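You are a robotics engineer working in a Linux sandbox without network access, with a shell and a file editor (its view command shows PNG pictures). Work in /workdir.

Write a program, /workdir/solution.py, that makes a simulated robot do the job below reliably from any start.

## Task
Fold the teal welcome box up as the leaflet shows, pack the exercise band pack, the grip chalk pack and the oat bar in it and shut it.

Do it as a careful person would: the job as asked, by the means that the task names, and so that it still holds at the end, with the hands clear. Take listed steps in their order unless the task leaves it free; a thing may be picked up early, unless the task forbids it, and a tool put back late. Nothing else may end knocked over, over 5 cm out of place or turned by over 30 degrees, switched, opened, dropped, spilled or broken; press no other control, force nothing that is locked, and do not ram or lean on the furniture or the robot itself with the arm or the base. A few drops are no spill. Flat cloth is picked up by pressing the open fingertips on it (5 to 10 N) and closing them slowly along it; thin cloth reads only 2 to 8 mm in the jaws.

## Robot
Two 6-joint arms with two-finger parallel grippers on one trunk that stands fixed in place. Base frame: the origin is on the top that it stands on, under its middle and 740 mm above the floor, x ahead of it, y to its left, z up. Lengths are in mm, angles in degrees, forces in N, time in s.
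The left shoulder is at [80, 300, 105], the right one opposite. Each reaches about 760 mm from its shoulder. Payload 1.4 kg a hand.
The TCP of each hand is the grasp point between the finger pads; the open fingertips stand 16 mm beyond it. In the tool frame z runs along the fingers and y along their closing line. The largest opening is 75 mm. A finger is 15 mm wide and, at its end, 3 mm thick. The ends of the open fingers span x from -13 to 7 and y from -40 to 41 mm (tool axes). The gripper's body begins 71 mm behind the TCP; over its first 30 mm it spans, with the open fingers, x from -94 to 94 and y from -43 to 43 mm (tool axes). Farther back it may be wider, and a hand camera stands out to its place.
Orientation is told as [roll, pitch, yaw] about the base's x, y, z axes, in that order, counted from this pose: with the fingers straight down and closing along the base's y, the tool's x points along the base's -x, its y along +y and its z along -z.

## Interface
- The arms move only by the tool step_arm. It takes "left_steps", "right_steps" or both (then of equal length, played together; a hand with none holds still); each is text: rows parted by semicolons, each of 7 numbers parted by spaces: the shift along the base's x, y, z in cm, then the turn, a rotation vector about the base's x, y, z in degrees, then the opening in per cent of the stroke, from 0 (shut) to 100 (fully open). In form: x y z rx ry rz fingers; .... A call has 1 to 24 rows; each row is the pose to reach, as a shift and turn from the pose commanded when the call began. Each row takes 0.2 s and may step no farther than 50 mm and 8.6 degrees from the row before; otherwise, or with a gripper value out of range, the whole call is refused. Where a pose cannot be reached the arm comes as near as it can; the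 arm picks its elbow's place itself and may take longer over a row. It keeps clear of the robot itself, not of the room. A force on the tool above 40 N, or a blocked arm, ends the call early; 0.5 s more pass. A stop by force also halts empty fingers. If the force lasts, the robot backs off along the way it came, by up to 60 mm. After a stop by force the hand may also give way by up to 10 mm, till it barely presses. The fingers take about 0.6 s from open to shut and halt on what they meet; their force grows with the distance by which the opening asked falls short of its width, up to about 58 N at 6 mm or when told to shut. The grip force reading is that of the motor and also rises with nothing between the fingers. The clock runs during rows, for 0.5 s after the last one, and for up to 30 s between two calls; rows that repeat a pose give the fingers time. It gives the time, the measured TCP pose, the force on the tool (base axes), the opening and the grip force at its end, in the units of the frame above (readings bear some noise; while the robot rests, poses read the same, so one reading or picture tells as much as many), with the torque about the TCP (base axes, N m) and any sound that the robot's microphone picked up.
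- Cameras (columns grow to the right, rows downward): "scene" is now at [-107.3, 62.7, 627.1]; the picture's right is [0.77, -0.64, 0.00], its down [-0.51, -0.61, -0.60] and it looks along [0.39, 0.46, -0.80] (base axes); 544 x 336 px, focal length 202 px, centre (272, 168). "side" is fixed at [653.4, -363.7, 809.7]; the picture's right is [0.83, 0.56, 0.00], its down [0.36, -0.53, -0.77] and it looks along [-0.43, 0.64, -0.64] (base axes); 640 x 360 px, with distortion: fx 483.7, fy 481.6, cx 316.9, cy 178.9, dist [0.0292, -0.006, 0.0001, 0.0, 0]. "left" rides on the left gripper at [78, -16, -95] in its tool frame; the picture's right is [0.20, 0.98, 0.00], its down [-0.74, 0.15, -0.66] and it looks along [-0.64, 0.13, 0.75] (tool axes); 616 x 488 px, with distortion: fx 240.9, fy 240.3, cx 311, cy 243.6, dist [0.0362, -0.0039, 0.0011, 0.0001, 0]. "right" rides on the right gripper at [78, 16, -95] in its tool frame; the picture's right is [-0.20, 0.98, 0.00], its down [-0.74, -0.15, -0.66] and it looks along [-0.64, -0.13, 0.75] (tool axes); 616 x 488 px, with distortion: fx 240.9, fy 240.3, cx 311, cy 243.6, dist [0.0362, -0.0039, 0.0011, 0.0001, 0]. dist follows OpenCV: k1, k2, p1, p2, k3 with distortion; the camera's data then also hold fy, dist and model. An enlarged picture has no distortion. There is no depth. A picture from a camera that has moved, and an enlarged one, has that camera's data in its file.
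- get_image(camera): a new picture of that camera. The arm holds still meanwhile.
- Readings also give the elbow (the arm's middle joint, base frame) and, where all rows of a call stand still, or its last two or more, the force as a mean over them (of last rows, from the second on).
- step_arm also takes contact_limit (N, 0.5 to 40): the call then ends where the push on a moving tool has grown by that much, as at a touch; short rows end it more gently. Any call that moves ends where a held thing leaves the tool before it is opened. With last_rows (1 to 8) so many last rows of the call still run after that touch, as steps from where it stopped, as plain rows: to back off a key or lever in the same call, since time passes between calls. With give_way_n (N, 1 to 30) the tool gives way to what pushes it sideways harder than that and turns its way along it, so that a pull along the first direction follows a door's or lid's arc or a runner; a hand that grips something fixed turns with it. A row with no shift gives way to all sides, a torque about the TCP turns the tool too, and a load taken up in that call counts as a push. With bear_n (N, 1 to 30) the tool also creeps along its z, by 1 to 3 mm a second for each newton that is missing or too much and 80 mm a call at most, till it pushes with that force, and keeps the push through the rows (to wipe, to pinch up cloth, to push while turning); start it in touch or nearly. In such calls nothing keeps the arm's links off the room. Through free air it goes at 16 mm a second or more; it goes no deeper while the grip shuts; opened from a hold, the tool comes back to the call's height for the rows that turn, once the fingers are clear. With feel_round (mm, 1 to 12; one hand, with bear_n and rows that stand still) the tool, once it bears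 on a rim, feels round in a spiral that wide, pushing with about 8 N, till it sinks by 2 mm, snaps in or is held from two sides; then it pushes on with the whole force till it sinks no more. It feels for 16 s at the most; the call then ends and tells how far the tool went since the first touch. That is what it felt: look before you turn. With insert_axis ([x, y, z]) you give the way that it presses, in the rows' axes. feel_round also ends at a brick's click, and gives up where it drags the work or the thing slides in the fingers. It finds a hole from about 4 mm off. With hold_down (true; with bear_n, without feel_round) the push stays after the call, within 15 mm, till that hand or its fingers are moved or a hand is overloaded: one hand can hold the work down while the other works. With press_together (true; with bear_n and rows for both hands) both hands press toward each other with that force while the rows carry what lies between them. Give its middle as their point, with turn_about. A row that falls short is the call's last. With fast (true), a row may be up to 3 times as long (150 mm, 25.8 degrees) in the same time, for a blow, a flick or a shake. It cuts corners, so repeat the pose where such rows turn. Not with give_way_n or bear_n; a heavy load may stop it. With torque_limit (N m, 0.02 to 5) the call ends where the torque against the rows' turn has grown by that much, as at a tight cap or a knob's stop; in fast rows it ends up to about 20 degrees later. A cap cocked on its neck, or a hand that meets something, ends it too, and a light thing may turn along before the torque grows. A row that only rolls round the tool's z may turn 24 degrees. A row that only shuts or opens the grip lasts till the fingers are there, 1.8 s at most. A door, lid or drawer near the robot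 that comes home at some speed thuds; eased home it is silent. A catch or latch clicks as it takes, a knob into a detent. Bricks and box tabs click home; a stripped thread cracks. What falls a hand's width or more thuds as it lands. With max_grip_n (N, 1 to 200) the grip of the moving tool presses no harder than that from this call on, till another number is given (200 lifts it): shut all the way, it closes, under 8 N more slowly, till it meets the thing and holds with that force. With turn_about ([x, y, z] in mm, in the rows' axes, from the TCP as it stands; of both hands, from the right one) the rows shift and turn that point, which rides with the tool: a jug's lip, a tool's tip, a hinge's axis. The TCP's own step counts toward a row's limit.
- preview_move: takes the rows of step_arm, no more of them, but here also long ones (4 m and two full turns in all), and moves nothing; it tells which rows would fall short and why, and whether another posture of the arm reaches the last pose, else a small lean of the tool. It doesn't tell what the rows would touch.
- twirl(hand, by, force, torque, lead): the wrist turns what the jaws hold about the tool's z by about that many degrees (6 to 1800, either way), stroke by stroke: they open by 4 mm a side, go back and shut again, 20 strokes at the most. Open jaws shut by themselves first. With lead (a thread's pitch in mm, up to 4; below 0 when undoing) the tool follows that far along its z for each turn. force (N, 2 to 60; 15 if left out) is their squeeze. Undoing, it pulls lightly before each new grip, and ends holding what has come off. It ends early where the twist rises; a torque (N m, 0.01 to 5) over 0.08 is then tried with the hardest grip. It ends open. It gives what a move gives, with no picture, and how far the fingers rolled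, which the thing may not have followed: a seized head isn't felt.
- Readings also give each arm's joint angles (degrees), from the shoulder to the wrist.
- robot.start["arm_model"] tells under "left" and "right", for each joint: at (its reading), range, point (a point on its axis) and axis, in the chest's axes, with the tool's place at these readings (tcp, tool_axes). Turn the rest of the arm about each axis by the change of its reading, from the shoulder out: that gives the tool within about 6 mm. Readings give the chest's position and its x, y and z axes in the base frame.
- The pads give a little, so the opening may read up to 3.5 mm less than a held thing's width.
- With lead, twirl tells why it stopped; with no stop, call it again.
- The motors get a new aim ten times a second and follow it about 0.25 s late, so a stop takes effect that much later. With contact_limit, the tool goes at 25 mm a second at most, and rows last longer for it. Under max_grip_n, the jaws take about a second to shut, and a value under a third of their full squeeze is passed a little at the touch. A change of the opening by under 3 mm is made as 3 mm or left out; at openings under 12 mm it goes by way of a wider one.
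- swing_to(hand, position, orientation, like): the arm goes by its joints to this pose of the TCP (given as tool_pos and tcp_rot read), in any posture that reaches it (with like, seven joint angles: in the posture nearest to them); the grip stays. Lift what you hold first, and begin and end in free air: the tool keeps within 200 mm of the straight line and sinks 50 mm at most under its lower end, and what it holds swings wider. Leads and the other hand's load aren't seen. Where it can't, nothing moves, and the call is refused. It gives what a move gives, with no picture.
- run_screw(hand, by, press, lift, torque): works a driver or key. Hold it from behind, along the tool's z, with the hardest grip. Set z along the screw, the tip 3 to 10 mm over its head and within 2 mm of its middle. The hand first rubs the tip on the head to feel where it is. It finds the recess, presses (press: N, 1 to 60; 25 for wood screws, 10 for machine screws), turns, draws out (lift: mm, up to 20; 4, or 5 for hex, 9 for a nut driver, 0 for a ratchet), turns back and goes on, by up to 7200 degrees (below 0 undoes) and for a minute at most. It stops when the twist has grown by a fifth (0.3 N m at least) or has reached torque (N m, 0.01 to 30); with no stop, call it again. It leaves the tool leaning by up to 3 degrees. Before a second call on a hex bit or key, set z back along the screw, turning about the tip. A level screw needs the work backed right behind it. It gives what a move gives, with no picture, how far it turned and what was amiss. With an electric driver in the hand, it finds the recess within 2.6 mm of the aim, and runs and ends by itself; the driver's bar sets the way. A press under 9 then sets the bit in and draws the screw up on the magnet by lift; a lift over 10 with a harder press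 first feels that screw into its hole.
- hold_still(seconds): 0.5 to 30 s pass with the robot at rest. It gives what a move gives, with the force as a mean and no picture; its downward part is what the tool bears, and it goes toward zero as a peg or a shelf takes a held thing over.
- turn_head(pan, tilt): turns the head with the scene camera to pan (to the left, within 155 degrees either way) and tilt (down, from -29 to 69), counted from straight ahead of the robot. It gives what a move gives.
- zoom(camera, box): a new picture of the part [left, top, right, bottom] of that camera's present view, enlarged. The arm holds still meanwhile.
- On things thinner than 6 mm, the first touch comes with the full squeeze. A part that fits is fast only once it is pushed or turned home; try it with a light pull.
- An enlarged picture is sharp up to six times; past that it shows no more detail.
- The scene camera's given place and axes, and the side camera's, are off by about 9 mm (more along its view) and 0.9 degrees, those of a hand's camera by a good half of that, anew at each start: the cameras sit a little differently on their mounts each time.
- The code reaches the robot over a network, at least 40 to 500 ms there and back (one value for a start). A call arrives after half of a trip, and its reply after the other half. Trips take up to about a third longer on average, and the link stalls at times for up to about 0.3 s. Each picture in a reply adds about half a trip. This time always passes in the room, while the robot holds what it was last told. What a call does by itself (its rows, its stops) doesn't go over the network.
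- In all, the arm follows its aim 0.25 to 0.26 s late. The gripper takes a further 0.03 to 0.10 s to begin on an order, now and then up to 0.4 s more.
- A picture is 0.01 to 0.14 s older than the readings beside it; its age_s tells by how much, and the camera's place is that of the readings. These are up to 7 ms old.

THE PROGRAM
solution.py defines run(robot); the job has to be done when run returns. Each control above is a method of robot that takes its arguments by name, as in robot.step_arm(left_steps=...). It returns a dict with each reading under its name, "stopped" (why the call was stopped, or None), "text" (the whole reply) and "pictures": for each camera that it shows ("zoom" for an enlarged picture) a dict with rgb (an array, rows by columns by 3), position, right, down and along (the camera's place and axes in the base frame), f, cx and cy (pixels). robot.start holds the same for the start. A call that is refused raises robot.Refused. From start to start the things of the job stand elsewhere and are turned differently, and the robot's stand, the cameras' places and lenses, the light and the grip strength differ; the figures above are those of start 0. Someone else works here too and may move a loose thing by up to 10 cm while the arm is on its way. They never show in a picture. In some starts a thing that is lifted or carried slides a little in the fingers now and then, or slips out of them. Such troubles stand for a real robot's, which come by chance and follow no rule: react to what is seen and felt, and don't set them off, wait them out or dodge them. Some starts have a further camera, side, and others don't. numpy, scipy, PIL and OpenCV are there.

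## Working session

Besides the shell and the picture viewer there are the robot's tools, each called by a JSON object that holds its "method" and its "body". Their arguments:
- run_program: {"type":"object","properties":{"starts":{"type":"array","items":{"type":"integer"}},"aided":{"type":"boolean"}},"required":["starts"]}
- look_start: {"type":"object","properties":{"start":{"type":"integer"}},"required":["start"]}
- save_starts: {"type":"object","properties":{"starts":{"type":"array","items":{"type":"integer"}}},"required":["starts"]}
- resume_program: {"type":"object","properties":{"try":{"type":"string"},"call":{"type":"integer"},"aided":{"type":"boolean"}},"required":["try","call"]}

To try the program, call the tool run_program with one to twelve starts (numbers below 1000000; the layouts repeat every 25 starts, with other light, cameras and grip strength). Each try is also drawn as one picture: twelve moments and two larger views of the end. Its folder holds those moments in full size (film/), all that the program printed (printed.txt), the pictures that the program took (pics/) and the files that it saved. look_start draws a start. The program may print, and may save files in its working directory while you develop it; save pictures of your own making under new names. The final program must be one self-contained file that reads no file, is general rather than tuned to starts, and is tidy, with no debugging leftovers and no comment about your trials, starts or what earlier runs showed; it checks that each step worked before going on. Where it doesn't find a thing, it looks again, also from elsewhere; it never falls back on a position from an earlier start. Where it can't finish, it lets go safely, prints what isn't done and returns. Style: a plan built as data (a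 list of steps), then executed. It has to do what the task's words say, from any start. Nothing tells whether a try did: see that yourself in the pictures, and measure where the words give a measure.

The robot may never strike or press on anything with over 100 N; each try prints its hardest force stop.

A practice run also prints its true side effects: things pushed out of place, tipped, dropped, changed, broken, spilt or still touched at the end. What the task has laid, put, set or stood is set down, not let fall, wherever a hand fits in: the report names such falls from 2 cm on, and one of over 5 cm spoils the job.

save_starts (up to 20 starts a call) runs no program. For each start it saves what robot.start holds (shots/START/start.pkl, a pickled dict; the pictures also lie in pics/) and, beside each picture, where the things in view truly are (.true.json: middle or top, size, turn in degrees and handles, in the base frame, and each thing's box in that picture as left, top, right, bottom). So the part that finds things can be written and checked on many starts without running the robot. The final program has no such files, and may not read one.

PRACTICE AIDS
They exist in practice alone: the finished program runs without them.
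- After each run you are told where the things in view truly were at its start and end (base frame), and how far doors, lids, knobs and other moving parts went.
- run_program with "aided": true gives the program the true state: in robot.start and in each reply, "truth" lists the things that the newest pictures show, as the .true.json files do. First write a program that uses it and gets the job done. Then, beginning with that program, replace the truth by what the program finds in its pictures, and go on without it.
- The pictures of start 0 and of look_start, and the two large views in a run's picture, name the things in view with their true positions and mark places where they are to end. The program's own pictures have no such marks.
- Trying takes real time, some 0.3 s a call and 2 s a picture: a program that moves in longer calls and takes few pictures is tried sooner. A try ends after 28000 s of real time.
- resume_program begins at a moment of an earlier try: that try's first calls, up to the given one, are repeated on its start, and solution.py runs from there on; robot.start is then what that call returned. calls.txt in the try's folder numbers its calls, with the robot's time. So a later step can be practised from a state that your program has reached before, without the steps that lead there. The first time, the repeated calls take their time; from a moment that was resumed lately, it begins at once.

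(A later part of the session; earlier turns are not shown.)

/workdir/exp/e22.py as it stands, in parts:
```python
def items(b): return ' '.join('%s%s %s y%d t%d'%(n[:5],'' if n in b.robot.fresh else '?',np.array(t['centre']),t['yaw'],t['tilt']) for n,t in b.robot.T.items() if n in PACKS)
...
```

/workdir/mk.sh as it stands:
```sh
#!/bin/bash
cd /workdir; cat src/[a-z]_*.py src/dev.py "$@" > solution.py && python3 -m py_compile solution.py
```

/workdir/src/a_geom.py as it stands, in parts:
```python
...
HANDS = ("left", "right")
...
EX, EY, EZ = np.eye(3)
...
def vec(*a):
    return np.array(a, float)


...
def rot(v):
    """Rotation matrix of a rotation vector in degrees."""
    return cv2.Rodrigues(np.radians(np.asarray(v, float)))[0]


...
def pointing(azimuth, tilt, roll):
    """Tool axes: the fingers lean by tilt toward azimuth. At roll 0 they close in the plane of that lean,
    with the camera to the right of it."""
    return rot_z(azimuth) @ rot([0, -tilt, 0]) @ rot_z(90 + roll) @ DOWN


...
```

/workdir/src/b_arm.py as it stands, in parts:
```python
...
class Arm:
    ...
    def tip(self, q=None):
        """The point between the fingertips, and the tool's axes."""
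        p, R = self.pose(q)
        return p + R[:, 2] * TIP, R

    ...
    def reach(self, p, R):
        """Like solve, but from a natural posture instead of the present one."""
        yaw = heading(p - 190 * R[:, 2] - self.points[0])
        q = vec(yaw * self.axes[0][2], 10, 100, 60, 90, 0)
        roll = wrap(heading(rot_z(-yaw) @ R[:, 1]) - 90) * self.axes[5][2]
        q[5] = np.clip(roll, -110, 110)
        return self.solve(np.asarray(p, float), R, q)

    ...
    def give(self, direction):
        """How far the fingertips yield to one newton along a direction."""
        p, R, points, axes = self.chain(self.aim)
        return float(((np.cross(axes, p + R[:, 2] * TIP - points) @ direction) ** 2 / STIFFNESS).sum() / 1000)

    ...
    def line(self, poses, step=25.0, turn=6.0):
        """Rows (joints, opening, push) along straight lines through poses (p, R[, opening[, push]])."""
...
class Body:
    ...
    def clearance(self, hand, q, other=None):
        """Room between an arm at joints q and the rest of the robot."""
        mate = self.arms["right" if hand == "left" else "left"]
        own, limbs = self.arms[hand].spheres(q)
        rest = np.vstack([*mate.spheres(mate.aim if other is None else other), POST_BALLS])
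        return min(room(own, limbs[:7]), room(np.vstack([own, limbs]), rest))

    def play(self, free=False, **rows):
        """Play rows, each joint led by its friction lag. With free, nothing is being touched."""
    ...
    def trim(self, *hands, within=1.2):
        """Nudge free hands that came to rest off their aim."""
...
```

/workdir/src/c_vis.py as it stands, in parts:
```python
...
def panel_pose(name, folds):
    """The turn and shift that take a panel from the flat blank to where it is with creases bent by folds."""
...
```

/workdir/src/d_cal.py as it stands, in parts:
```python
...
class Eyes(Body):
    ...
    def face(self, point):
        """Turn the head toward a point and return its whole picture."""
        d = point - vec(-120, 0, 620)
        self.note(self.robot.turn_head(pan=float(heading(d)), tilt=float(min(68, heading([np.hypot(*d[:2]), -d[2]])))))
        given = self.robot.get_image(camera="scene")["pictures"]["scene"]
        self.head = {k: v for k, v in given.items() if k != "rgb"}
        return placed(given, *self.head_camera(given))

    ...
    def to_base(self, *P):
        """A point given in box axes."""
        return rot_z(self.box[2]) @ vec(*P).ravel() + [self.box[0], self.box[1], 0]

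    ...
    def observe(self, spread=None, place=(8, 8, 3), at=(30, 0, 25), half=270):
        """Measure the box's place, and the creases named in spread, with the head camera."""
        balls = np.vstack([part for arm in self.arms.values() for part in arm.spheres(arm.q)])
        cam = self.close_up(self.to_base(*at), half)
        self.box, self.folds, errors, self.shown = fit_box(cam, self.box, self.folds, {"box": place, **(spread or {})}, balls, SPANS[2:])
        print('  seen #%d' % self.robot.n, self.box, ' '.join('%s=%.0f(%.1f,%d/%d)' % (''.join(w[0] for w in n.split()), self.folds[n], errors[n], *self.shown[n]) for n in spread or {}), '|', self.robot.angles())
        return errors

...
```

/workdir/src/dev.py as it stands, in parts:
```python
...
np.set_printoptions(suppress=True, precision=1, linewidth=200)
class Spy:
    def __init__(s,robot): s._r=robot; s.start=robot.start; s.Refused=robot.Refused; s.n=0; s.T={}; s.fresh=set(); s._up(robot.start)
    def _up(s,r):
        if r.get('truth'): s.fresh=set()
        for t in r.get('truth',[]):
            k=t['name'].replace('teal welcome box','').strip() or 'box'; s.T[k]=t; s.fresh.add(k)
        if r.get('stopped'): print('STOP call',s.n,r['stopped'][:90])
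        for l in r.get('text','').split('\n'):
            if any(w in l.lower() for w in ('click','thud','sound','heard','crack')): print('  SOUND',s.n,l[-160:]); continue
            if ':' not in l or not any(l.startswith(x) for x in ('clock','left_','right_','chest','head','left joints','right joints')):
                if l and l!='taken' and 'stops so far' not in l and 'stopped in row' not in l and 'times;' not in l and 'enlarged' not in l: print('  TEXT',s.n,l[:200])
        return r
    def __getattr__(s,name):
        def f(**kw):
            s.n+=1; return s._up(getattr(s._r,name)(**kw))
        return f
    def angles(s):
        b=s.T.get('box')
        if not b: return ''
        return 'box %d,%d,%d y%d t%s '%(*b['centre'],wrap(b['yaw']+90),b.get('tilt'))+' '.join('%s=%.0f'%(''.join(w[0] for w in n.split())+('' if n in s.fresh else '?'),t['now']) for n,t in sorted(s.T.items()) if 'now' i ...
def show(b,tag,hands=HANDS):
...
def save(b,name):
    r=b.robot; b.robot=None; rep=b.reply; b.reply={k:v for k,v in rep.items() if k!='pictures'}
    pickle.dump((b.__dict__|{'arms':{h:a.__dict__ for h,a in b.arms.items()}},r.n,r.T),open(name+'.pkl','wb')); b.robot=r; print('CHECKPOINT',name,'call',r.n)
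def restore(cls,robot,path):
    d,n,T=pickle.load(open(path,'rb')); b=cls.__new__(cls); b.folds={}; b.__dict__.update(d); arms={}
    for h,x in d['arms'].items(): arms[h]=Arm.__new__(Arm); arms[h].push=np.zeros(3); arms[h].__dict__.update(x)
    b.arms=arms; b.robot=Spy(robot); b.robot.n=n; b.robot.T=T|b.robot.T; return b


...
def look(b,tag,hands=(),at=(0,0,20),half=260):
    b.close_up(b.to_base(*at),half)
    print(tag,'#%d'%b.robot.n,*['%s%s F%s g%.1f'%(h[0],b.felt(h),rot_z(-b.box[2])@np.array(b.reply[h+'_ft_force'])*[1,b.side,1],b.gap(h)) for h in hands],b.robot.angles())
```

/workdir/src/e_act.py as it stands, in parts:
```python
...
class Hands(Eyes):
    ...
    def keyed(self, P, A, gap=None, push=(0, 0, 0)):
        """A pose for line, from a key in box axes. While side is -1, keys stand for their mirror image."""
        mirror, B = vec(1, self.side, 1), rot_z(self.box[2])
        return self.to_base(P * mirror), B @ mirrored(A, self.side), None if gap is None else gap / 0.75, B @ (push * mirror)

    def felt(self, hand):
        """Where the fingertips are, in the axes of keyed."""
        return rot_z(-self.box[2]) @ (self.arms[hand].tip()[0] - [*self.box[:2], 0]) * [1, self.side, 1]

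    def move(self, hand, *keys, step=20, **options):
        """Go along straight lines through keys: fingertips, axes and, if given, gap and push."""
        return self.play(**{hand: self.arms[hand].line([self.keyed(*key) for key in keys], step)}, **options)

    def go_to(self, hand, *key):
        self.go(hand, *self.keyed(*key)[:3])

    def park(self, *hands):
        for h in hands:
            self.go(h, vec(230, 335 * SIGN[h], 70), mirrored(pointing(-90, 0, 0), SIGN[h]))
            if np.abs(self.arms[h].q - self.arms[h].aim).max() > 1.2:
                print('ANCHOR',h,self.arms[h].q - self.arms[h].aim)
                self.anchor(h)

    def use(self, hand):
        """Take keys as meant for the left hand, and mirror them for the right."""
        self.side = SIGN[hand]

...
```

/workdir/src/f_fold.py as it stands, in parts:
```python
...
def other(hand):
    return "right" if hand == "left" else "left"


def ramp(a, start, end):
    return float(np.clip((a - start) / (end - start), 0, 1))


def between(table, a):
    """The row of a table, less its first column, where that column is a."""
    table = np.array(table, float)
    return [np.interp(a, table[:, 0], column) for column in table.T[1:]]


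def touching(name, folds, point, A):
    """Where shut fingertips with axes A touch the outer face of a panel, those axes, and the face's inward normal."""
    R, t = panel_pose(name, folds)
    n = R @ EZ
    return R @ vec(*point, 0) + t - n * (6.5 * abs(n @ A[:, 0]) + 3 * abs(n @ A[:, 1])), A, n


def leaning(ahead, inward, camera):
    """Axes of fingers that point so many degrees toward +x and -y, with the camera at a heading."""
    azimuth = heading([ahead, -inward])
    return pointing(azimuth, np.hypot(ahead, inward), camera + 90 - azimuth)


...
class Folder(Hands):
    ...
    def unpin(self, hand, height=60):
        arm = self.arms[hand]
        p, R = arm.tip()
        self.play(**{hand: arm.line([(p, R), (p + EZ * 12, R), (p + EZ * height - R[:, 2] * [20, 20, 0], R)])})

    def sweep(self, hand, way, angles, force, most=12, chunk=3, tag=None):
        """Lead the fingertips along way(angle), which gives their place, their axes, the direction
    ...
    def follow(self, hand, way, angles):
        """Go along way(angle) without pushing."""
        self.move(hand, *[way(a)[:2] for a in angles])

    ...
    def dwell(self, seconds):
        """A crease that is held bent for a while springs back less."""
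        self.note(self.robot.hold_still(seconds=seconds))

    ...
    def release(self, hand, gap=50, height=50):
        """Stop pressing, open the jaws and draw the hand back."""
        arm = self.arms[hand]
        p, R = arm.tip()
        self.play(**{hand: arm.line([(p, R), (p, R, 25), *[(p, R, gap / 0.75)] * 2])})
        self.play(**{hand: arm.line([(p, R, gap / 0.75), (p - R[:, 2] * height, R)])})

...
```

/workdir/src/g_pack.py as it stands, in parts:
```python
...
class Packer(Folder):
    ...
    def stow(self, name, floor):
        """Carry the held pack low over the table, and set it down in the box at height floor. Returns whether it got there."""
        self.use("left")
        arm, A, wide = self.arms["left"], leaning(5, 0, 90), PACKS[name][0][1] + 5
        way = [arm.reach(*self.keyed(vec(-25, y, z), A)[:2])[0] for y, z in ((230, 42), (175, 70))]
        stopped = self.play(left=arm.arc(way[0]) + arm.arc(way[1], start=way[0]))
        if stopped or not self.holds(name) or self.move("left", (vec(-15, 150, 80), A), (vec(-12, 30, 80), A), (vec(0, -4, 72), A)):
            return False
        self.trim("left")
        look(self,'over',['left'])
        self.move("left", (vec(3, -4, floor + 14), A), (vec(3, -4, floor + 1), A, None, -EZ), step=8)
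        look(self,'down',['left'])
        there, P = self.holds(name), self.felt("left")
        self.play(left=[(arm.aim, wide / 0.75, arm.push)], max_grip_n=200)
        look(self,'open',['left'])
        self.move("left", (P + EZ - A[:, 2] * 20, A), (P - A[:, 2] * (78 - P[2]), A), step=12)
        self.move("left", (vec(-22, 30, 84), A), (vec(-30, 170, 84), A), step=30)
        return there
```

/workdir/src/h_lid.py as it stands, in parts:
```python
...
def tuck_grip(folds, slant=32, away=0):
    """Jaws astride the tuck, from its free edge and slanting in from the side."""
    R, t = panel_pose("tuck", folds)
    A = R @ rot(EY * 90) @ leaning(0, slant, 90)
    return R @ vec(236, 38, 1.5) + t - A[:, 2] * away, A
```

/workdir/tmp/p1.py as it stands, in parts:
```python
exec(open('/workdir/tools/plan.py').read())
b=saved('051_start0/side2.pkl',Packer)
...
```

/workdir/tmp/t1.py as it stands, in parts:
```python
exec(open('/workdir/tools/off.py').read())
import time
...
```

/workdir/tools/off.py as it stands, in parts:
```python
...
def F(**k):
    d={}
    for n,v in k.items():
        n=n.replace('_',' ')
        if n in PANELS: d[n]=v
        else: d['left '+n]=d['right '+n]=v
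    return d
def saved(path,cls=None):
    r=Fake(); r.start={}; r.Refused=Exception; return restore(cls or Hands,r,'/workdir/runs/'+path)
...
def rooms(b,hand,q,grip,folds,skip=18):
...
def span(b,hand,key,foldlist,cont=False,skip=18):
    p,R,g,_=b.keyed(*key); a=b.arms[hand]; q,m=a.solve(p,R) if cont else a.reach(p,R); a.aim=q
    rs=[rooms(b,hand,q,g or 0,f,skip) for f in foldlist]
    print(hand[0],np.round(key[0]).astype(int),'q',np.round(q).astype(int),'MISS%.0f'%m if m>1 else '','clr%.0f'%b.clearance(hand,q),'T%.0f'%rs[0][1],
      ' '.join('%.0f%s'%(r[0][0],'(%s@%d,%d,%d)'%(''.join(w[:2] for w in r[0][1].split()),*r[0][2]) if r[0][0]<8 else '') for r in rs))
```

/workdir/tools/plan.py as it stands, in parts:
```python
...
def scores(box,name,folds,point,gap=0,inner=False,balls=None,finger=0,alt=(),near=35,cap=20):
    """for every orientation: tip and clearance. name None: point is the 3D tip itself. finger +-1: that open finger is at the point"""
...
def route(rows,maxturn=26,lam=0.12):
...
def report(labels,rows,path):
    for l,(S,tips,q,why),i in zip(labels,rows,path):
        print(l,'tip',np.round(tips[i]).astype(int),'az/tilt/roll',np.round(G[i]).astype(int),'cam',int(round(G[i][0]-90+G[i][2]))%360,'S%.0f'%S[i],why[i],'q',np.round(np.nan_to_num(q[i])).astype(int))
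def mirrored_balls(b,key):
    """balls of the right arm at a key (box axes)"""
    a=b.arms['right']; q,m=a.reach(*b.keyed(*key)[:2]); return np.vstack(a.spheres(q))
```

{"method": "resume_program", "body": {"try": "runs/051_start0", "call": 385, "aided": true}}

```text
start 0: the program ran to its end; ended at 706 s after 78 calls; force stops 0; side effects: none; picture: runs/057_start0/film.png
truly, at the start (base frame, mm): teal welcome box middle [217.0, 220.0, 2.0], turned 87.0 degrees; exercise band pack middle [54.0, 572.0, 17.0], turned 91.0 degrees; teal welcome box inside top [213.0, 220.0, 3.0], turned 87.0 degrees; grip chalk pack middle [143.0, 567.0, 17.0], turned 87.0 degrees; oat bar middle [228.0, 563.0, 16.0], turned 84.0 degrees; teal welcome box right front ear middle [304.0, 323.0, 2.0], turned to -0.0 degrees (shut 90.0, open 0.0); teal welcome box front wall middle [299.0, 215.0, 2.0], turned to 0.0 degrees (shut 90.0, open 0.0); teal welcome box right outer wall middle [223.0, 337.0, 2.0], turned to -0.0 degrees (shut 90.0, open 0.0); teal welcome box right wall top middle [225.0, 369.0, 2.0], turned to 0.0 degrees (shut 90.0, open 0.0); teal welcome box right inner wall middle [227.0, 401.0, 2.0], turned to 0.0 degrees (shut 90.0, open 0.0); teal welcome box left front ear middle [292.0, 106.0, 2.0], turned to -0.0 degrees (shut 90.0, open 0.0); teal welcome box right back ear middle [141.0, 333.0, 2.0], turned to 0.0 degrees (shut 90.0, open 0.0); teal welcome box left outer wall middle [210.0, 102.0, 2.0], turned to -0.0 degrees (shut 90.0, open 0.0); teal welcome box back wall middle [133.0, 225.0, 2.0], turned to -0.0 degrees (shut 90.0, open 0.0); teal welcome box left wall top middle [208.0, 70.0, 2.0], turned to 0.0 degrees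 (shut 90.0, open 0.0); teal welcome box left inner wall middle [206.0, 38.0, 2.0], turned to 0.0 degrees (shut 90.0, open 0.0)
truly, at the end (base frame, mm): teal welcome box middle [279.0, -4.0, 2.0], turned -92.0 degrees; exercise band pack middle [281.0, -4.0, 12.0], turned -92.0 degrees; teal welcome box inside top [283.0, -4.0, 3.0], turned -92.0 degrees; grip chalk pack middle [281.0, -10.0, 29.0], turned -92.0 degrees; oat bar middle [282.0, -13.0, 45.0], turned -93.0 degrees; teal welcome box right lid wing middle [330.0, -104.0, 113.0], turned to -0.1 degrees (shut 90.0, open 0.0); teal welcome box right wall top middle [276.0, -89.0, 60.0], turned to 87.2 degrees (shut 90.0, open 0.0); teal welcome box right outer wall middle [276.0, -92.0, 31.0], turned to 89.5 degrees (shut 90.0, open 0.0); teal welcome box right inner wall middle [276.0, -85.0, 31.0], turned to 92.0 degrees (shut 90.0, open 0.0); welcome box board middle [148.0, 567.0, 4.0], turned 87.0 degrees; teal welcome box left wall top middle [282.0, 82.0, 60.0], turned to 87.6 degrees (shut 90.0, open 0.0); teal welcome box left outer wall middle [283.0, 85.0, 31.0], turned to 89.5 degrees (shut 90.0, open 0.0); teal welcome box left lid wing middle [338.0, 92.0, 113.0], turned to 0.0 degrees (shut 90.0, open 0.0); teal welcome box left inner wall middle [282.0, 78.0, 31.0], turned to 91.6 degrees (shut 90.0, open 0.0); teal welcome box front wall middle [225.0, -1.0, 30.0], turned to 89.4 degrees (shut 90.0, open 0.0); teal welcome box lid middle [334.0, -6.0, 112.0], turned to 0.5 degrees (shut 90.0, open 0.0)
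truly, parts that move: teal welcome box right front ear turns from 90 (shut) to 0 (open) degrees: -0 at the start, -0 to -0 on the way, -0 at the end; teal welcome box front wall turns from 90 (shut) to 0 (open) degrees: 0 at the start, 0 to 89.4 on the way, 89.4 at the end; teal welcome box right outer wall turns from 90 (shut) to 0 (open) degrees: -0 at the start, -0 to 89.5 on the way, 89.5 at the end; teal welcome box right wall top turns from 90 (shut) to 0 (open) degrees: 0 at the start, 0 to 87.2 on the way, 87.2 at the end; teal welcome box right inner wall turns from 90 (shut) to 0 (open) degrees: 0 at the start, 0 to 92 on the way, 92 at the end; teal welcome box left front ear turns from 90 (shut) to 0 (open) degrees: -0 at the start, -0 to -0 on the way, -0 at the end; teal welcome box right back ear turns from 90 (shut) to 0 (open) degrees: 0 at the start, 0 to 0 on the way, 0 at the end; teal welcome box left outer wall turns from 90 (shut) to 0 (open) degrees: -0 at the start, -0 to 89.5 on the way, 89.5 at the end
 #404 l[-3.6 -2.  71.4] F[ 1.7 -1.2  1.3] g41.6 box 279,-4,2 y-2 t0 bw=89 fw=89 lbe?=89 lfe?=90 liw=92 low=90 lwt=88 rbe?=90 rfe?=90 riw=92 row=90 rwt=87
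down #406 l[ 1.3 -3.4  6.4] F[ 1.  -0.4  5.7] g41.9 box 279,-4,1 y-2 t0 bw=89 fw=89 lbe?=89 lfe?=90 liw=92 low=90 lwt=88 rbe?=90 rfe?=90 riw=92 row=90 rwt=87
open #408 l[ 2.2 -4.2  4. ] F[ 0.4 -1.2  6.4] g47.0 box 279,-4,2 y-2 t0 bw=89 fw=89 lbe?=89 lfe?=90 liw=92 low=90 lwt=88 rbe?=90 rfe?=90 riw=92 row=90 rwt=87
True
  pack grip chalk pack (array([147.1, 568.7,  85. ]), np.float64(0.8271963393498912))
  touch [147.1 568.7   7. ] [146.9 569.    7. ]
  shut 39.7 6.6
picked 0 exerc [281.  -4.  12.] y-92 t0 grip  [143. 569.  47.] y87 t1 oat b [228. 563.  16.] y84 t0
  seen #423 [276.3  -6.1  -2.7]  | box 279,-4,2 y-2 t0 bw=89 fw=89 lbe?=89 lfe?=90 liw=92 low?=90 lwt=88 rbe?=90 rfe?=90 riw=92 row=90 rwt=87
over #430 l[ 1.9 -5.8 72.3] F[ 0.9 -2.6  1. ] g39.7 box 279,-4,2 y-2 t0 bw=89 fw=89 lbe?=89 lfe?=90 liw=92 low=90 lwt=88 rbe?=90 rfe?=90 riw=92 row=90 rwt=87
down #432 l[ 2.3 -6.2 23.9] F[ 2.4 -3.1  9.9] g40.3 box 279,-4,2 y-2 t0 bw=89 fw=89 lbe?=89 lfe?=90 liw=92 low=90 lwt=88 rbe?=90 rfe?=90 riw=92 row=90 rwt=87
open #434 l[ 1.9 -6.4 14.4] F[-1.3  0.3  1.3] g45.1 box 279,-4,2 y-2 t0 bw=89 fw=89 lbe?=89 lfe?=90 liw=92 low=90 lwt=88 rbe?=90 rfe?=90 riw=92 row=90 rwt=87
True
  pack oat bar (array([232. , 561.9, 262.1]), np.float64(0.5373223292362352))
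  touch [232.  561.9   6.7] [230.5 563.8   6.7]
  shut 31.7 5.1
picked 0 exerc [281.  -4.  12.] y-92 t0 grip  [281. -10.  29.] y-92 t0 oat b [226. 566.  46.] y83 t0
  seen #448 [276.3  -6.1  -2.7]  | box 279,-4,2 y-2 t0 bw=89 fw=89 lbe?=89 lfe?=90 liw=92 low?=90 lwt=88 rbe?=90 rfe?=90 riw=92 row=90 rwt=87
over #455 l[ 2.1 -6.  70.9] F[-1.2  1.6 -1. ] g31.7 box 279,-4,2 y-2 t0 bw=89 fw=89 lbe?=89 lfe?=90 liw=92 low=90 lwt=88 rbe?=90 rfe?=90 riw=92 row=90 rwt=87
down #457 l[ 2.8 -6.5 41. ] F[ 0.8 -1.6  6.9] g32.0 box 279,-4,2 y-2 t0 bw=89 fw=89 lbe?=89 lfe?=90 liw=92 low=90 lwt=88 rbe?=90 rfe?=90 riw=92 row=90 rwt=87
open #459 l[ 2.9 -7.1 37.8] F[ 0.1 -1.4  5.9] g37.1 box 279,-4,2 y-2 t0 bw=89 fw=89 lbe?=89 lfe?=90 liw=92 low=90 lwt=88 rbe?=90 rfe?=90 riw=92 row=90 rwt=87
True
  seen #463 [276.4  -6.1  -2.7] l=-1(0.3,2/4) t=1(0.8,43/48) | box 279,-4,2 y-2 t0 bw?=89 fw=89 lbe?=89 lfe?=90 liw=92 low=90 lwt=88 rbe?=90 rfe?=90 riw=92 row=90 rwt=87
exerc [281.  -4.  12.] y-92 t0 grip  [281. -10.  29.] y-92 t0 oat b [282. -13.  45.] y-93 t0
CHECKPOINT packed call 463
```

```bash
cd /workdir; python3 - <<'E'
s=open('src/g_pack.py').read()
s=s.replace('(vec(3, -4, floor + 14), A), (vec(3, -4, floor + 1), A, None, -EZ), step=8)','(vec(3, -2, floor + 14), A), (vec(3, -2, floor + 5), A), step=8)')
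open('src/g_pack.py','w').write(s)
E
cat > tmp/p2.py <<'E'
exec(open('/workdir/tools/plan.py').read())
b=saved('057_start0/packed.pkl',Packer)
base={k:v for k,v in b.folds.items()}; base.update(F(lid=0,tuck=0,back=89,front=89,wing=93))
for x in (250,275):
    b.box=vec(x,0,0); b.use('left')
    for t in (0,30,60,75,90):
        f={**base,'tuck':t}; span(b,'left',(*tuck_grip(f,32),0),[f],cont=t>0)
    st=[(5,45),(8,65),(10,85),(15,100),(25,108),(35,112),(48,114),(60,115),(70,113)]
    rows=[scores(b.box,'tuck',{**base,'lid':d,'tuck':t},(216+32,15)) for d,t in st]
    report(st,rows,route(rows))
    st=[(15,100),(25,108),(35,112),(48,114),(60,115),(70,113),(80,100),(90,90)]
    rows=[scores(b.box,'lid',{**base,'lid':d,'tuck':t},(112+52,25)) for d,t in st]
    report(st,rows,route(rows))
E
python3 tmp/p2.py
```

```text
l [ 57  38 183] q [ 37   9  80  73  65 -47]  clr166 T198 -1(tu@-4,0,-22)
l [ 47  38 181] q [ 50 -13 111  43  89 -47]  clr176 T191 -1(tu@-16,0,-22)
l [ 40  38 174] q [ 65 -25 139   8 117 -58]  clr132 T165 -1(tu@7,0,-36)
l [ 38  38 169] q [ 70 -23 152 -19 127 -70]  clr92 T143 -1(tu@-16,0,-22)
l [ 37  38 164] q [ 73  -9 164 -61 132 -88]  clr51 T120 -1(tu@-7,0,-29)
(5, 45) tip [ 26  15 187] az/tilt/roll [   0   40 -180] cam 90 S20 shift q [ 73  12  84  71 128  21]
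(8, 65) tip [ 13  15 176] az/tilt/roll [   0   40 -180] cam 90 S20 shift q [ 75  12  87  69 128  19]
(10, 85) tip [  7  15 163] az/tilt/roll [   0   40 -180] cam 90 S20  q [ 76  11  90  67 129  18]
(15, 100) tip [  0  15 149] az/tilt/roll [   0   40 -180] cam 90 S20  q [ 78  11  93  65 129  16]
(25, 108) tip [-12  15 134] az/tilt/roll [   0   40 -180] cam 90 S20  q [ 80  11  96  64 129  14]
(35, 112) tip [-23  15 120] az/tilt/roll [   0   40 -180] cam 90 S20  q [ 81  12  99  62 129  11]
(48, 114) tip [-34  15 101] az/tilt/roll [   0   40 -180] cam 90 S20  q [ 83  12 103  59 130   9]
(60, 115) tip [-41  15  82] az/tilt/roll [   0   40 -180] cam 90 S17 lid q [ 84  13 106  56 130   8]
(70, 113) tip [-44  15  65] az/tilt/roll [   0   30 -180] cam 90 S8 front q [ 80  14 105  56 120  11]
(15, 100) tip [ 47  25 111] az/tilt/roll [-135   42  105] cam 240 S19 shift q [ 25  28  87  82  51 -79]
(25, 108) tip [ 37  25 108] az/tilt/roll [-135   42  105] cam 240 S20  q [ 26  27  90  80  50 -80]
(35, 112) tip [ 29  25 105] az/tilt/roll [-135   28  105] cam 240 S20 shift q [ 31  19  93  75  63 -89]
(48, 114) tip [19 25 97] az/tilt/roll [-153   22  123] cam 240 S20  q [ 36  22  88  81  70 -94]
(60, 115) tip [12 25 88] az/tilt/roll [-153   22  123] cam 240 S20  q [ 36  21  91  79  70 -94]
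(70, 113) tip [ 8 25 81] az/tilt/roll [-153   22  123] cam 240 S20  q [ 37  21  94  76  70 -95]
(80, 100) tip [ 5 25 72] az/tilt/roll [-153   22  123] cam 240 S20  q [ 37  20  96  74  70 -95]
(90, 90) tip [ 3 25 64] az/tilt/roll [-153   22  123] cam 240 S20 shift q [ 37  21  97  72  70 -95]
l [ 57  38 183] q [ 35  14  74  75  64 -50]  clr173 T198 -1(tu@7,0,-29)
l [ 47  38 181] q [ 46 -10 108  42  87 -50]  clr178 T191 -1(tu@-16,0,-22)
l [ 40  38 174] q [ 60 -22 137   5 112 -61]  clr135 T165 -1(tu@-4,0,-22)
l [ 38  38 169] q [ 65 -20 151 -22 121 -72]  clr96 T143 -1(tu@-16,0,-22)
l [ 37  38 164] q [ 66  -6 162 -62 125 -88]  clr58 T120 -1(tu@-16,0,-22)
(5, 45) tip [ 26  15 187] az/tilt/roll [   0   40 -180] cam 90 S20 shift q [ 70  13  83  68 127  26]
(8, 65) tip [ 13  15 176] az/tilt/roll [   0   40 -180] cam 90 S20 shift q [ 71  12  86  66 128  24]
(10, 85) tip [  7  15 163] az/tilt/roll [   0   40 -180] cam 90 S20  q [ 72  12  90  64 128  23]
(15, 100) tip [  0  15 149] az/tilt/roll [   0   40 -180] cam 90 S20  q [ 73  12  93  62 128  21]
(25, 108) tip [-12  15 134] az/tilt/roll [   0   40 -180] cam 90 S20  q [ 75  12  96  60 128  19]
(35, 112) tip [-23  15 120] az/tilt/roll [   0   40 -180] cam 90 S20  q [ 77  12  99  58 129  17]
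(48, 114) tip [-34  15 101] az/tilt/roll [   0   40 -180] cam 90 S20  q [ 79  12 103  56 129  14]
(60, 115) tip [-41  15  82] az/tilt/roll [   0   40 -180] cam 90 S17 lid q [ 80  13 106  52 129  13]
(70, 113) tip [-44  15  65] az/tilt/roll [   0   30 -180] cam 90 S8 front q [ 76  14 104  53 119  16]
(15, 100) tip [ 47  25 111] az/tilt/roll [-127   50   97] cam 240 S18 left wing q [ 21  32  87  79  42 -73]
(25, 108) tip [ 38  25 109] az/tilt/roll [-124   36   94] cam 240 S19 shift q [ 25  23  92  72  54 -83]
(35, 112) tip [ 29  25 105] az/tilt/roll [-135   28  105] cam 240 S20 shift q [ 29  24  86  78  63 -87]
(48, 114) tip [19 25 97] az/tilt/roll [-135   28  105] cam 240 S20  q [ 30  23  90  75  63 -88]
(60, 115) tip [12 25 88] az/tilt/roll [-153   22  123] cam 240 S20  q [ 34  26  84  81  71 -92]
(70, 113) tip [ 8 25 81] az/tilt/roll [-153   22  123] cam 240 S20  q [ 34  25  87  79  71 -92]
(80, 100) tip [ 5 25 72] az/tilt/roll [-153   22  123] cam 240 S20  q [ 35  25  89  77  71 -93]
(90, 90) tip [ 3 25 64] az/tilt/roll [-153   22  123] cam 240 S20 shift q [ 35  25  91  75  71 -93]
```

```bash
cd /workdir; cat > tmp/p2.py <<'E'
exec(open('/workdir/tools/plan.py').read())
b=saved('057_start0/packed.pkl',Packer)
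base={k:v for k,v in b.folds.items()}; base.update(F(lid=0,tuck=0,back=89,front=89,wing=93))
for x in (255,275):
  for lean in (0,15):
    b.box=vec(x,0,0); b.use('right'); print('x',x,'lean',lean)
    st=[(22,105),(35,112),(48,114),(60,115),(70,113),(80,100),(90,90)]; rows=[]
    for d,t in st:
        f={**base,'lid':d,'tuck':t}; P,A,n=touching('tuck',{**f,'lid':min(d,70)},(246,15),leaning(40,lean,90)); 
        balls=mirrored_balls(b,(P,A,0)); balls[:,3]+=10
        if d in(22,70): span(b,'right',(P,A,0),[f])
        rows.append(scores(b.box,'lid',f,(112+52,30),balls=balls if d<75 else None))
    report(st,rows,route(rows))
E
python3 tmp/p2.py
```

```text
x 255 lean 0
r [ -7  15 140] q [ 79  11  93  63 130 -14]  clr111 T153 22
r [-45  15  67] q [ 86  14 106  52 131  -6]  clr73 T80 11
(22, 105) tip [ 41  30 110] az/tilt/roll [-135   28  105] cam 240 S19 shift q [ 29  22  88  78  63 -87]
(35, 112) tip [ 29  30 105] az/tilt/roll [-135   28  105] cam 240 S20 shift q [ 30  20  92  76  63 -88]
(48, 114) tip [19 30 97] az/tilt/roll [-153   22  123] cam 240 S20  q [ 34  22  87  82  71 -93]
(60, 115) tip [12 30 88] az/tilt/roll [-153   22  123] cam 240 S20  q [ 35  21  91  79  70 -93]
(70, 113) tip [ 8 30 81] az/tilt/roll [-153   22  123] cam 240 S20  q [ 35  21  93  77  70 -94]
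(80, 100) tip [ 5 30 72] az/tilt/roll [-153   22  123] cam 240 S20  q [ 36  21  95  75  70 -94]
(90, 90) tip [ 3 30 64] az/tilt/roll [-153   22  123] cam 240 S20 shift q [ 36  21  97  73  70 -94]
x 255 lean 15
r [ -8  15 142] q [ 78  -3 108  44 126 -20]  clr120 T152 21
r [-45  15  67] q [ 86   0 122  32 129 -12]  clr67 T77 11
(22, 105) tip [ 41  30 110] az/tilt/roll [-135   28  105] cam 240 S19 shift q [ 29  22  88  78  63 -87]
(35, 112) tip [ 29  30 105] az/tilt/roll [-135   28  105] cam 240 S20 shift q [ 30  20  92  76  63 -88]
(48, 114) tip [19 30 97] az/tilt/roll [-153   22  123] cam 240 S20  q [ 34  22  87  82  71 -93]
(60, 115) tip [12 30 88] az/tilt/roll [-153   22  123] cam 240 S20  q [ 35  21  91  79  70 -93]
(70, 113) tip [ 8 30 81] az/tilt/roll [-153   22  123] cam 240 S20  q [ 35  21  93  77  70 -94]
(80, 100) tip [ 5 30 72] az/tilt/roll [-153   22  123] cam 240 S20  q [ 36  21  95  75  70 -94]
(90, 90) tip [ 3 30 64] az/tilt/roll [-153   22  123] cam 240 S20 shift q [ 36  21  97  73  70 -94]
x 275 lean 0
r [ -7  15 140] q [ 76  11  93  60 129 -18]  clr120 T153 22
r [-45  15  67] q [ 83  14 106  49 130 -10]  clr93 T80 11
(22, 105) tip [ 41  30 110] az/tilt/roll [-135   28  105] cam 240 S19 shift q [ 28  26  82  81  63 -86]
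(35, 112) tip [ 29  30 105] az/tilt/roll [-135   28  105] cam 240 S20 shift q [ 28  24  87  78  63 -86]
(48, 114) tip [19 30 97] az/tilt/roll [-135   28  105] cam 240 S20  q [ 29  22  91  75  63 -87]
(60, 115) tip [12 30 88] az/tilt/roll [-153   22  123] cam 240 S20  q [ 33  25  85  81  71 -91]
(70, 113) tip [ 8 30 81] az/tilt/roll [-153   22  123] cam 240 S20  q [ 34  25  88  79  71 -92]
(80, 100) tip [ 5 30 72] az/tilt/roll [-153   22  123] cam 240 S20  q [ 34  25  90  77  71 -92]
(90, 90) tip [ 3 30 64] az/tilt/roll [-153   22  123] cam 240 S20 shift q [ 34  25  92  75  71 -92]
x 275 lean 15
r [ -8  15 142] q [ 75  -3 108  42 124 -24]  clr137 T152 21
r [-45  15  67] q [ 82   0 122  29 127 -16]  clr87 T77 11
(22, 105) tip [ 41  30 110] az/tilt/roll [-135   28  105] cam 240 S19 shift q [ 28  26  82  81  63 -86]
(35, 112) tip [ 29  30 105] az/tilt/roll [-135   28  105] cam 240 S20 shift q [ 28  24  87  78  63 -86]
(48, 114) tip [19 30 97] az/tilt/roll [-135   28  105] cam 240 S20  q [ 29  22  91  75  63 -87]
(60, 115) tip [12 30 88] az/tilt/roll [-153   22  123] cam 240 S20  q [ 33  25  85  81  71 -91]
(70, 113) tip [ 8 30 81] az/tilt/roll [-153   22  123] cam 240 S20  q [ 34  25  88  79  71 -92]
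(80, 100) tip [ 5 30 72] az/tilt/roll [-153   22  123] cam 240 S20  q [ 34  25  90  77  71 -92]
(90, 90) tip [ 3 30 64] az/tilt/roll [-153   22  123] cam 240 S20 shift q [ 34  25  92  75  71 -92]
```

```bash
cd /workdir; cat > src/h_lid.py <<'E'


# ------------------------------------------------------------------- the lid

def tuck_grip(lid, tuck, away=0):
    """Jaws astride the tuck, from its free edge and slanting in from the side."""
    R, t = panel_pose("tuck", {"back": 90, "lid": lid, "tuck": tuck})
    A = R @ rot(EY * 90) @ leaning(0, 32, 90)
    return R @ vec(240, 38, 1.5) + t - A[:, 2] * away, A


def wing_way(w):
    A = pointing(*between([(25, -99, 60, -81), (50, -97, 60, -83), (100, -81, 61, -99), (130, -72, 62, -108), (160, -66, 62, -114)], w))
    return touching("left wing", {"back": 90, "left wing": w}, (177, 115), A)


def shutting(lid):
    """The folds at each angle of the lid, as it is shut with the tuck bent in far enough to pass the front wall."""
    return {"back": 90, "lid": lid, "tuck": between([(0, 45), (14, 50), (17, 70), (20, 98), (30, 108), (45, 116), (62, 118), (70, 114), (90, 90)], lid)[0]}


def tuck_way(lid):
    along, ahead, inward = between([(0, 37, 20, 28), (17, 37, 25, 24), (30, 34, 36, 14), (60, 30, 38, 10)], lid)
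    return touching("tuck", shutting(lid), (216 + along, 12), leaning(ahead, inward, 90))


def lid_way(lid):
    return touching("lid", shutting(lid), (164, 28), leaning(*between([(20, -20, 45), (50, -8, 35), (80, 0, 25)], lid), 90))


class Closer(Packer):
    def hold_tuck(self, hand):
        """Pinch the tuck of the upright lid and press the box on the table."""
        self.use(hand)
        lid, tuck = self.folds["lid"] + self.folds["back"] - 90, self.folds["tuck"]
        self.go_to(hand, *tuck_grip(lid, tuck, 50), 44)
        self.move(hand, tuck_grip(lid, tuck))
        self.trim(hand)
        self.move(hand, *[(*tuck_grip(lid, tuck), gap) for gap in (30, 15, 0, 0)])
        self.move(hand, *[(*tuck_grip(0, 0), 0, -f * EZ) for f in (2, 4)])
        look(self,'tuck held',[hand],at=(30,0,90))

    def fold_wing(self, hand, until=160, seconds=10):
        """Push a wing round and hold it overbent."""
        self.use(hand)
        start = self.folds.get(hand + " wing", 0) - 24
        P, A, _ = wing_way(start)
        self.go_to(hand, P - A[:, 2] * 40, A, 0)
        self.move(hand, (P, A))
        self.sweep(hand, wing_way, np.linspace(start + 10, until, int((until - start) / 9)), 2, 5, 4, tag='wing')
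        self.dwell(seconds)
        self.follow(hand, wing_way, range(until - 10, 59, -10))
        P, A, _ = wing_way(60)
        self.move(hand, (P - A[:, 2] * 50, A))
        self.folds[hand + " wing"] = 90

    def crease_tuck(self, hand, seconds=12):
        """Bend the pinched tuck over, so that it stays bent far enough to be pushed on."""
        self.use(hand)
        for part in np.linspace(7, 84, 12).reshape(-1, 4):
            self.move(hand, *[(*tuck_grip(4 * ramp(a, 0, 20), a), 0, -4 * EZ) for a in part])
            look(self,'crease %d'%part[-1],[hand],at=(30,0,90))
        self.dwell(seconds)
        self.move(hand, *[tuck_grip(0, a) for a in (75, 65, 55, 48)])
        self.folds.update(lid=0, tuck=48)
        self.release(hand, 40, 50)

    def posed(self, hand, key, force):
        """A pose for line, from a key of a way, with a push into the card."""
        self.use(hand)
        return self.keyed(*key[:2], 0, force * key[2])

    def shut(self, hand):
        """One hand bends the tuck in and the other pushes the lid, till the tuck is behind the front wall."""
        mate = other(hand)
        self.use(mate)
        P, A, n = lid_way(20)
        self.go_to(mate, P - 22 * n - 15 * A[:, 2], A, 0)
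        self.use(hand)
        P, A, n = touching("tuck", self.folds, (253, 12), tuck_way(0)[1])
        self.go_to(hand, P - 25 * n, A, 0)
        self.trim(hand)
        self.move(hand, (P, A))
        look(self,'touch',[hand],at=(30,0,90))
        self.sweep(hand, tuck_way, [7, 14, 15.5, 17, 18, 19, 20, 23, 26], 2.5, 6, tag='tuck')
        force = {hand: np.linalg.norm(self.arms[hand].push), mate: 2}
        ways = {hand: tuck_way, mate: lid_way}
        self.play(**{mate: self.arms[mate].line([self.posed(mate, lid_way(26), 1)])})
        for part in ([31, 36], [41, 46], [50, 54], [54], [58, 62], [66, 70], [70]):
            self.play(**{h: self.arms[h].line([self.posed(h, ways[h](a), force[h]) for a in part]) for h in HANDS})
            for h in HANDS:
                p, _, _, n = self.posed(h, ways[h](part[-1]), 1)
                lag = (p - self.arms[h].tip()[0]) @ n
                force[h] = float(np.clip(force[h] + 0.7 * lag / self.arms[h].give(n), 0, 7))
                print('   ',h,'lag %.1f f %.1f'%(lag,force[h]),self.felt(h))
            look(self,'shut %d'%part[-1],at=(10,0,70),half=200)
        self.use(hand)
        P, A, n = tuck_way(70)
        self.move(hand, (P - 12 * n + 6 * EZ, A), (P - 20 * n - 50 * A[:, 2], A))
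        self.use(mate)
        look(self,'in',[mate],at=(10,0,70),half=200)
        self.sweep(mate, lid_way, np.linspace(74, 92, 6), 5, 16, 2, tag='lid')
        self.dwell(5)
        self.unpin(mate)
        self.folds.update(lid=90, tuck=90)
E
cat > tmp/p2.py <<'E'
exec(open('/workdir/tools/off.py').read())
b=saved('057_start0/packed.pkl',Closer)
base={k:v for k,v in b.folds.items()}; base.update(F(lid=0,tuck=0,back=90,front=89))
b.use('right'); span(b,'right',(*tuck_grip(0,0,50),44),[base]); span(b,'right',(*tuck_grip(0,0),0),[base],cont=True); b.use('left')
for w in (-24,0,40,80,120,160): span(b,'left',(*wing_way(w)[:2],0),[{**base,'left wing':w}],cont=w>-20)
base.update(F(wing=93))
for d in (0,14,17,20,30,45,60,70,80,90):
    f={**base,**shutting(d)}; print(d,end=' ')
    if d<=70: b.use('left'); span(b,'left',(*tuck_way(d)[:2],0),[f],cont=d>0)
    b.use('right'); span(b,'right',(*lid_way(max(d,20))[:2],0),[{**base,**shutting(max(d,20))}],cont=d>0)
E
python3 tmp/p2.py
```

```text
r [ 54  64 230] q [ 34   8  68  80  66 -49]  clr161 T245 42
r [ 54  38 188] q [ 38   8  79  68  67 -45]  clr179 T202 -1(tu@-16,0,-22)
l [ 75 109 124] q [ 11  17  94  71  30 -81]  clr123 T93 4(lewi@-4,-6,-22)
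l [ 59 115 124] q [ 10  14  98  71  30 -82]  clr126 T91 6(lewi@-4,-6,-22)
l [ 34 110 124] q [ 12   7 107  65  30 -78]  clr119 T89 12
l [ 18  89 124] q [ 18  -9 125  38  35 -58]  clr106 T85 15
l [ 19  63 124] q [ 27 -19 137  14  48 -44]  clr84 T80 14
l [ 37  43 124] q [ 34 -18 138   4  61 -41]  clr63 T79 11
0 l [ 32  12 194] q [ 50   2  89  57  86 -41]  clr-36 T207 5(tu@7,-6,-22)
r [ 42  28 110] q [ 29  15  93  59  43 -55]  clr4 T110 9
14 l [ -2  12 182] q [ 58  -3  97  54  96 -36]  clr24 T195 10
r [ 42  28 110] q [ 29  15  93  59  43 -55]  clr24 T110 9
17 l [-13  12 166] q [ 61  -4 102  51  98 -34]  clr32 T179 16
r [ 42  28 110] q [ 29  15  93  59  43 -55]  clr32 T110 9
20 l [-15  12 144] q [ 63  -4 107  46 103 -33]  clr29 T156 20
r [ 42  28 110] q [ 29  15  93  59  43 -55]  clr29 T110 9
30 l [-23  12 127] q [ 71   0 110  44 117 -28]  clr46 T139 20
r [ 34  28 108] q [ 32  11  97  55  48 -50]  clr30 T117 10
45 l [-34  12 104] q [ 73   1 113  42 120 -26]  clr41 T116 16
r [ 22  28 101] q [ 37   6 102  50  57 -45]  clr18 T113 13
60 l [-41  12  82] q [ 76   4 116  39 122 -24]  clr30 T94 12
r [12 28 91] q [ 42   4 105  47  65 -41]  clr11 T105 16
70 l [-46  12  65] q [ 76   5 119  36 123 -23]  clr19 T77 10
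r [ 7 28 82] q [ 45   4 107  46  70 -39]  clr7 T98 17
80 r [ 4 28 73] q [ 48   4 108  45  75 -37]  clr-3 T90 19
90 r [ 2 28 64] q [ 49   4 110  43  75 -36]  clr-6 T81 20
```

```bash
cd /workdir; cat > tmp/p3.py <<'E'
exec(open('/workdir/tools/off.py').read())
b=saved('057_start0/packed.pkl',Closer); L,R=b.arms['left'],b.arms['right']
base={k:v for k,v in b.folds.items()}; base.update(F(lid=0,tuck=0,back=90,front=89,wing=93))
out=[]
ds=(20,35,50,70,90); b.use('left'); QL={d:L.reach(*b.keyed(*tuck_way(min(d,70))[:2])[:2])[0] for d in ds}
b.use('right')
for ah in (-35,-25,-15,-5):
  for inw in (20,30,40,50,58):
    for cam in (90,120,150,180,210,240):
        A=leaning(ah,inw,cam); cl=[];rm=[];mg=[]
        for d in ds:
            f={**base,**shutting(d)}; P=touching('lid',f,(164,28),A)[0]; q,m=R.reach(*b.keyed(P,A)[:2])
            if m>1: break
            if d<=70: cl.append(b.clearance('right',q,QL[d]))
            rm.append(rooms(b,'right',q,0,f)[0][0]); mg.append(np.minimum(q-R.lo,R.hi-q).min())
        else: out.append((min(min(cl)/4,min(rm),min(mg)),ah,inw,cam,np.round(cl),np.round(rm),round(min(mg))))
for o in sorted(out,key=lambda o:-o[0])[:14]: print(*o[1:])
E
python3 tmp/p3.py
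```

```text
-25 40 150 [59. 52. 49. 45.] [13. 15. 16. 15. 12.] 15
-25 40 120 [57. 51. 48. 44.] [11. 15. 17. 16. 13.] 15
-25 50 120 [59. 52. 49. 45.] [10. 13. 14. 13. 10.] 23
-25 50 150 [60. 53. 50. 45.] [11. 13. 13. 12. 10.] 23
-15 40 150 [56. 51. 48. 44.] [10. 13. 15. 15. 14.] 28
-15 30 150 [50. 42. 38. 38.] [10. 15. 17. 18. 17.] 19
-25 50 90 [41. 48. 46. 44.] [ 9. 12. 13. 14. 11.] 24
-25 40 90 [36. 45. 43. 43.] [11. 14. 16. 16. 13.] 16
-15 50 150 [58. 52. 49. 45.] [ 9. 11. 12. 12. 11.] 37
-15 30 120 [39. 37. 34. 34.] [ 9. 13. 17. 18. 17.] 19
-15 40 120 [47. 42. 37. 36.] [ 8. 12. 15. 16. 14.] 28
-15 20 120 [33. 36. 34. 35.] [10. 14. 18. 20. 19.] 9
-25 58 90 [48. 51. 48. 45.] [ 8. 10. 11. 12.  8.] 25
-25 30 90 [32. 43. 42. 41.] [12. 15. 18. 19. 16.] 8
```

```bash
cd /workdir; python3 - <<'E'
s=open('src/h_lid.py').read()
s=s.replace('leaning(*between([(20, -20, 45), (50, -8, 35), (80, 0, 25)], lid), 90))','leaning(-22, 40, 135))')
open('src/h_lid.py','w').write(s)
s=open('src/dev.py').read()
s=s.replace("""    def angles(s):""","""    def angles(s,skip=()):""").replace("abs(t['now'])>1.5)","abs(t['now'])>1.5 and not (s.late and not any(w in n for w in ('lid','tuck'))))").replace("class Spy:","class Spy:\n    late=False")
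open('src/dev.py','w').write(s)
E
cat > exp/e23.py <<'E'
def run(robot):
    b=restore(Closer,robot,'/workdir/runs/057_start0/packed.pkl'); Spy.late=True
    b.face(b.to_base(30,0,80))
    b.hold_tuck('right'); b.fold_wing('left'); b.park('left'); b.release('right',44,50); b.park('right')
    b.observe({'lid':4,'tuck':4,'left wing':12},at=(30,0,90))
    b.hold_tuck('left'); b.fold_wing('right'); b.park('right'); save(b,'wings'); b.crease_tuck('left'); b.park('left')
    b.observe({'lid':5,'tuck':10,'left wing':8,'right wing':12},at=(30,0,90)); save(b,'creased')
    b.shut('left'); b.park('left','right'); b.observe({'lid':10},at=(0,0,50))
E
./mk.sh exp/e23.py
```

```text
(no output)
```

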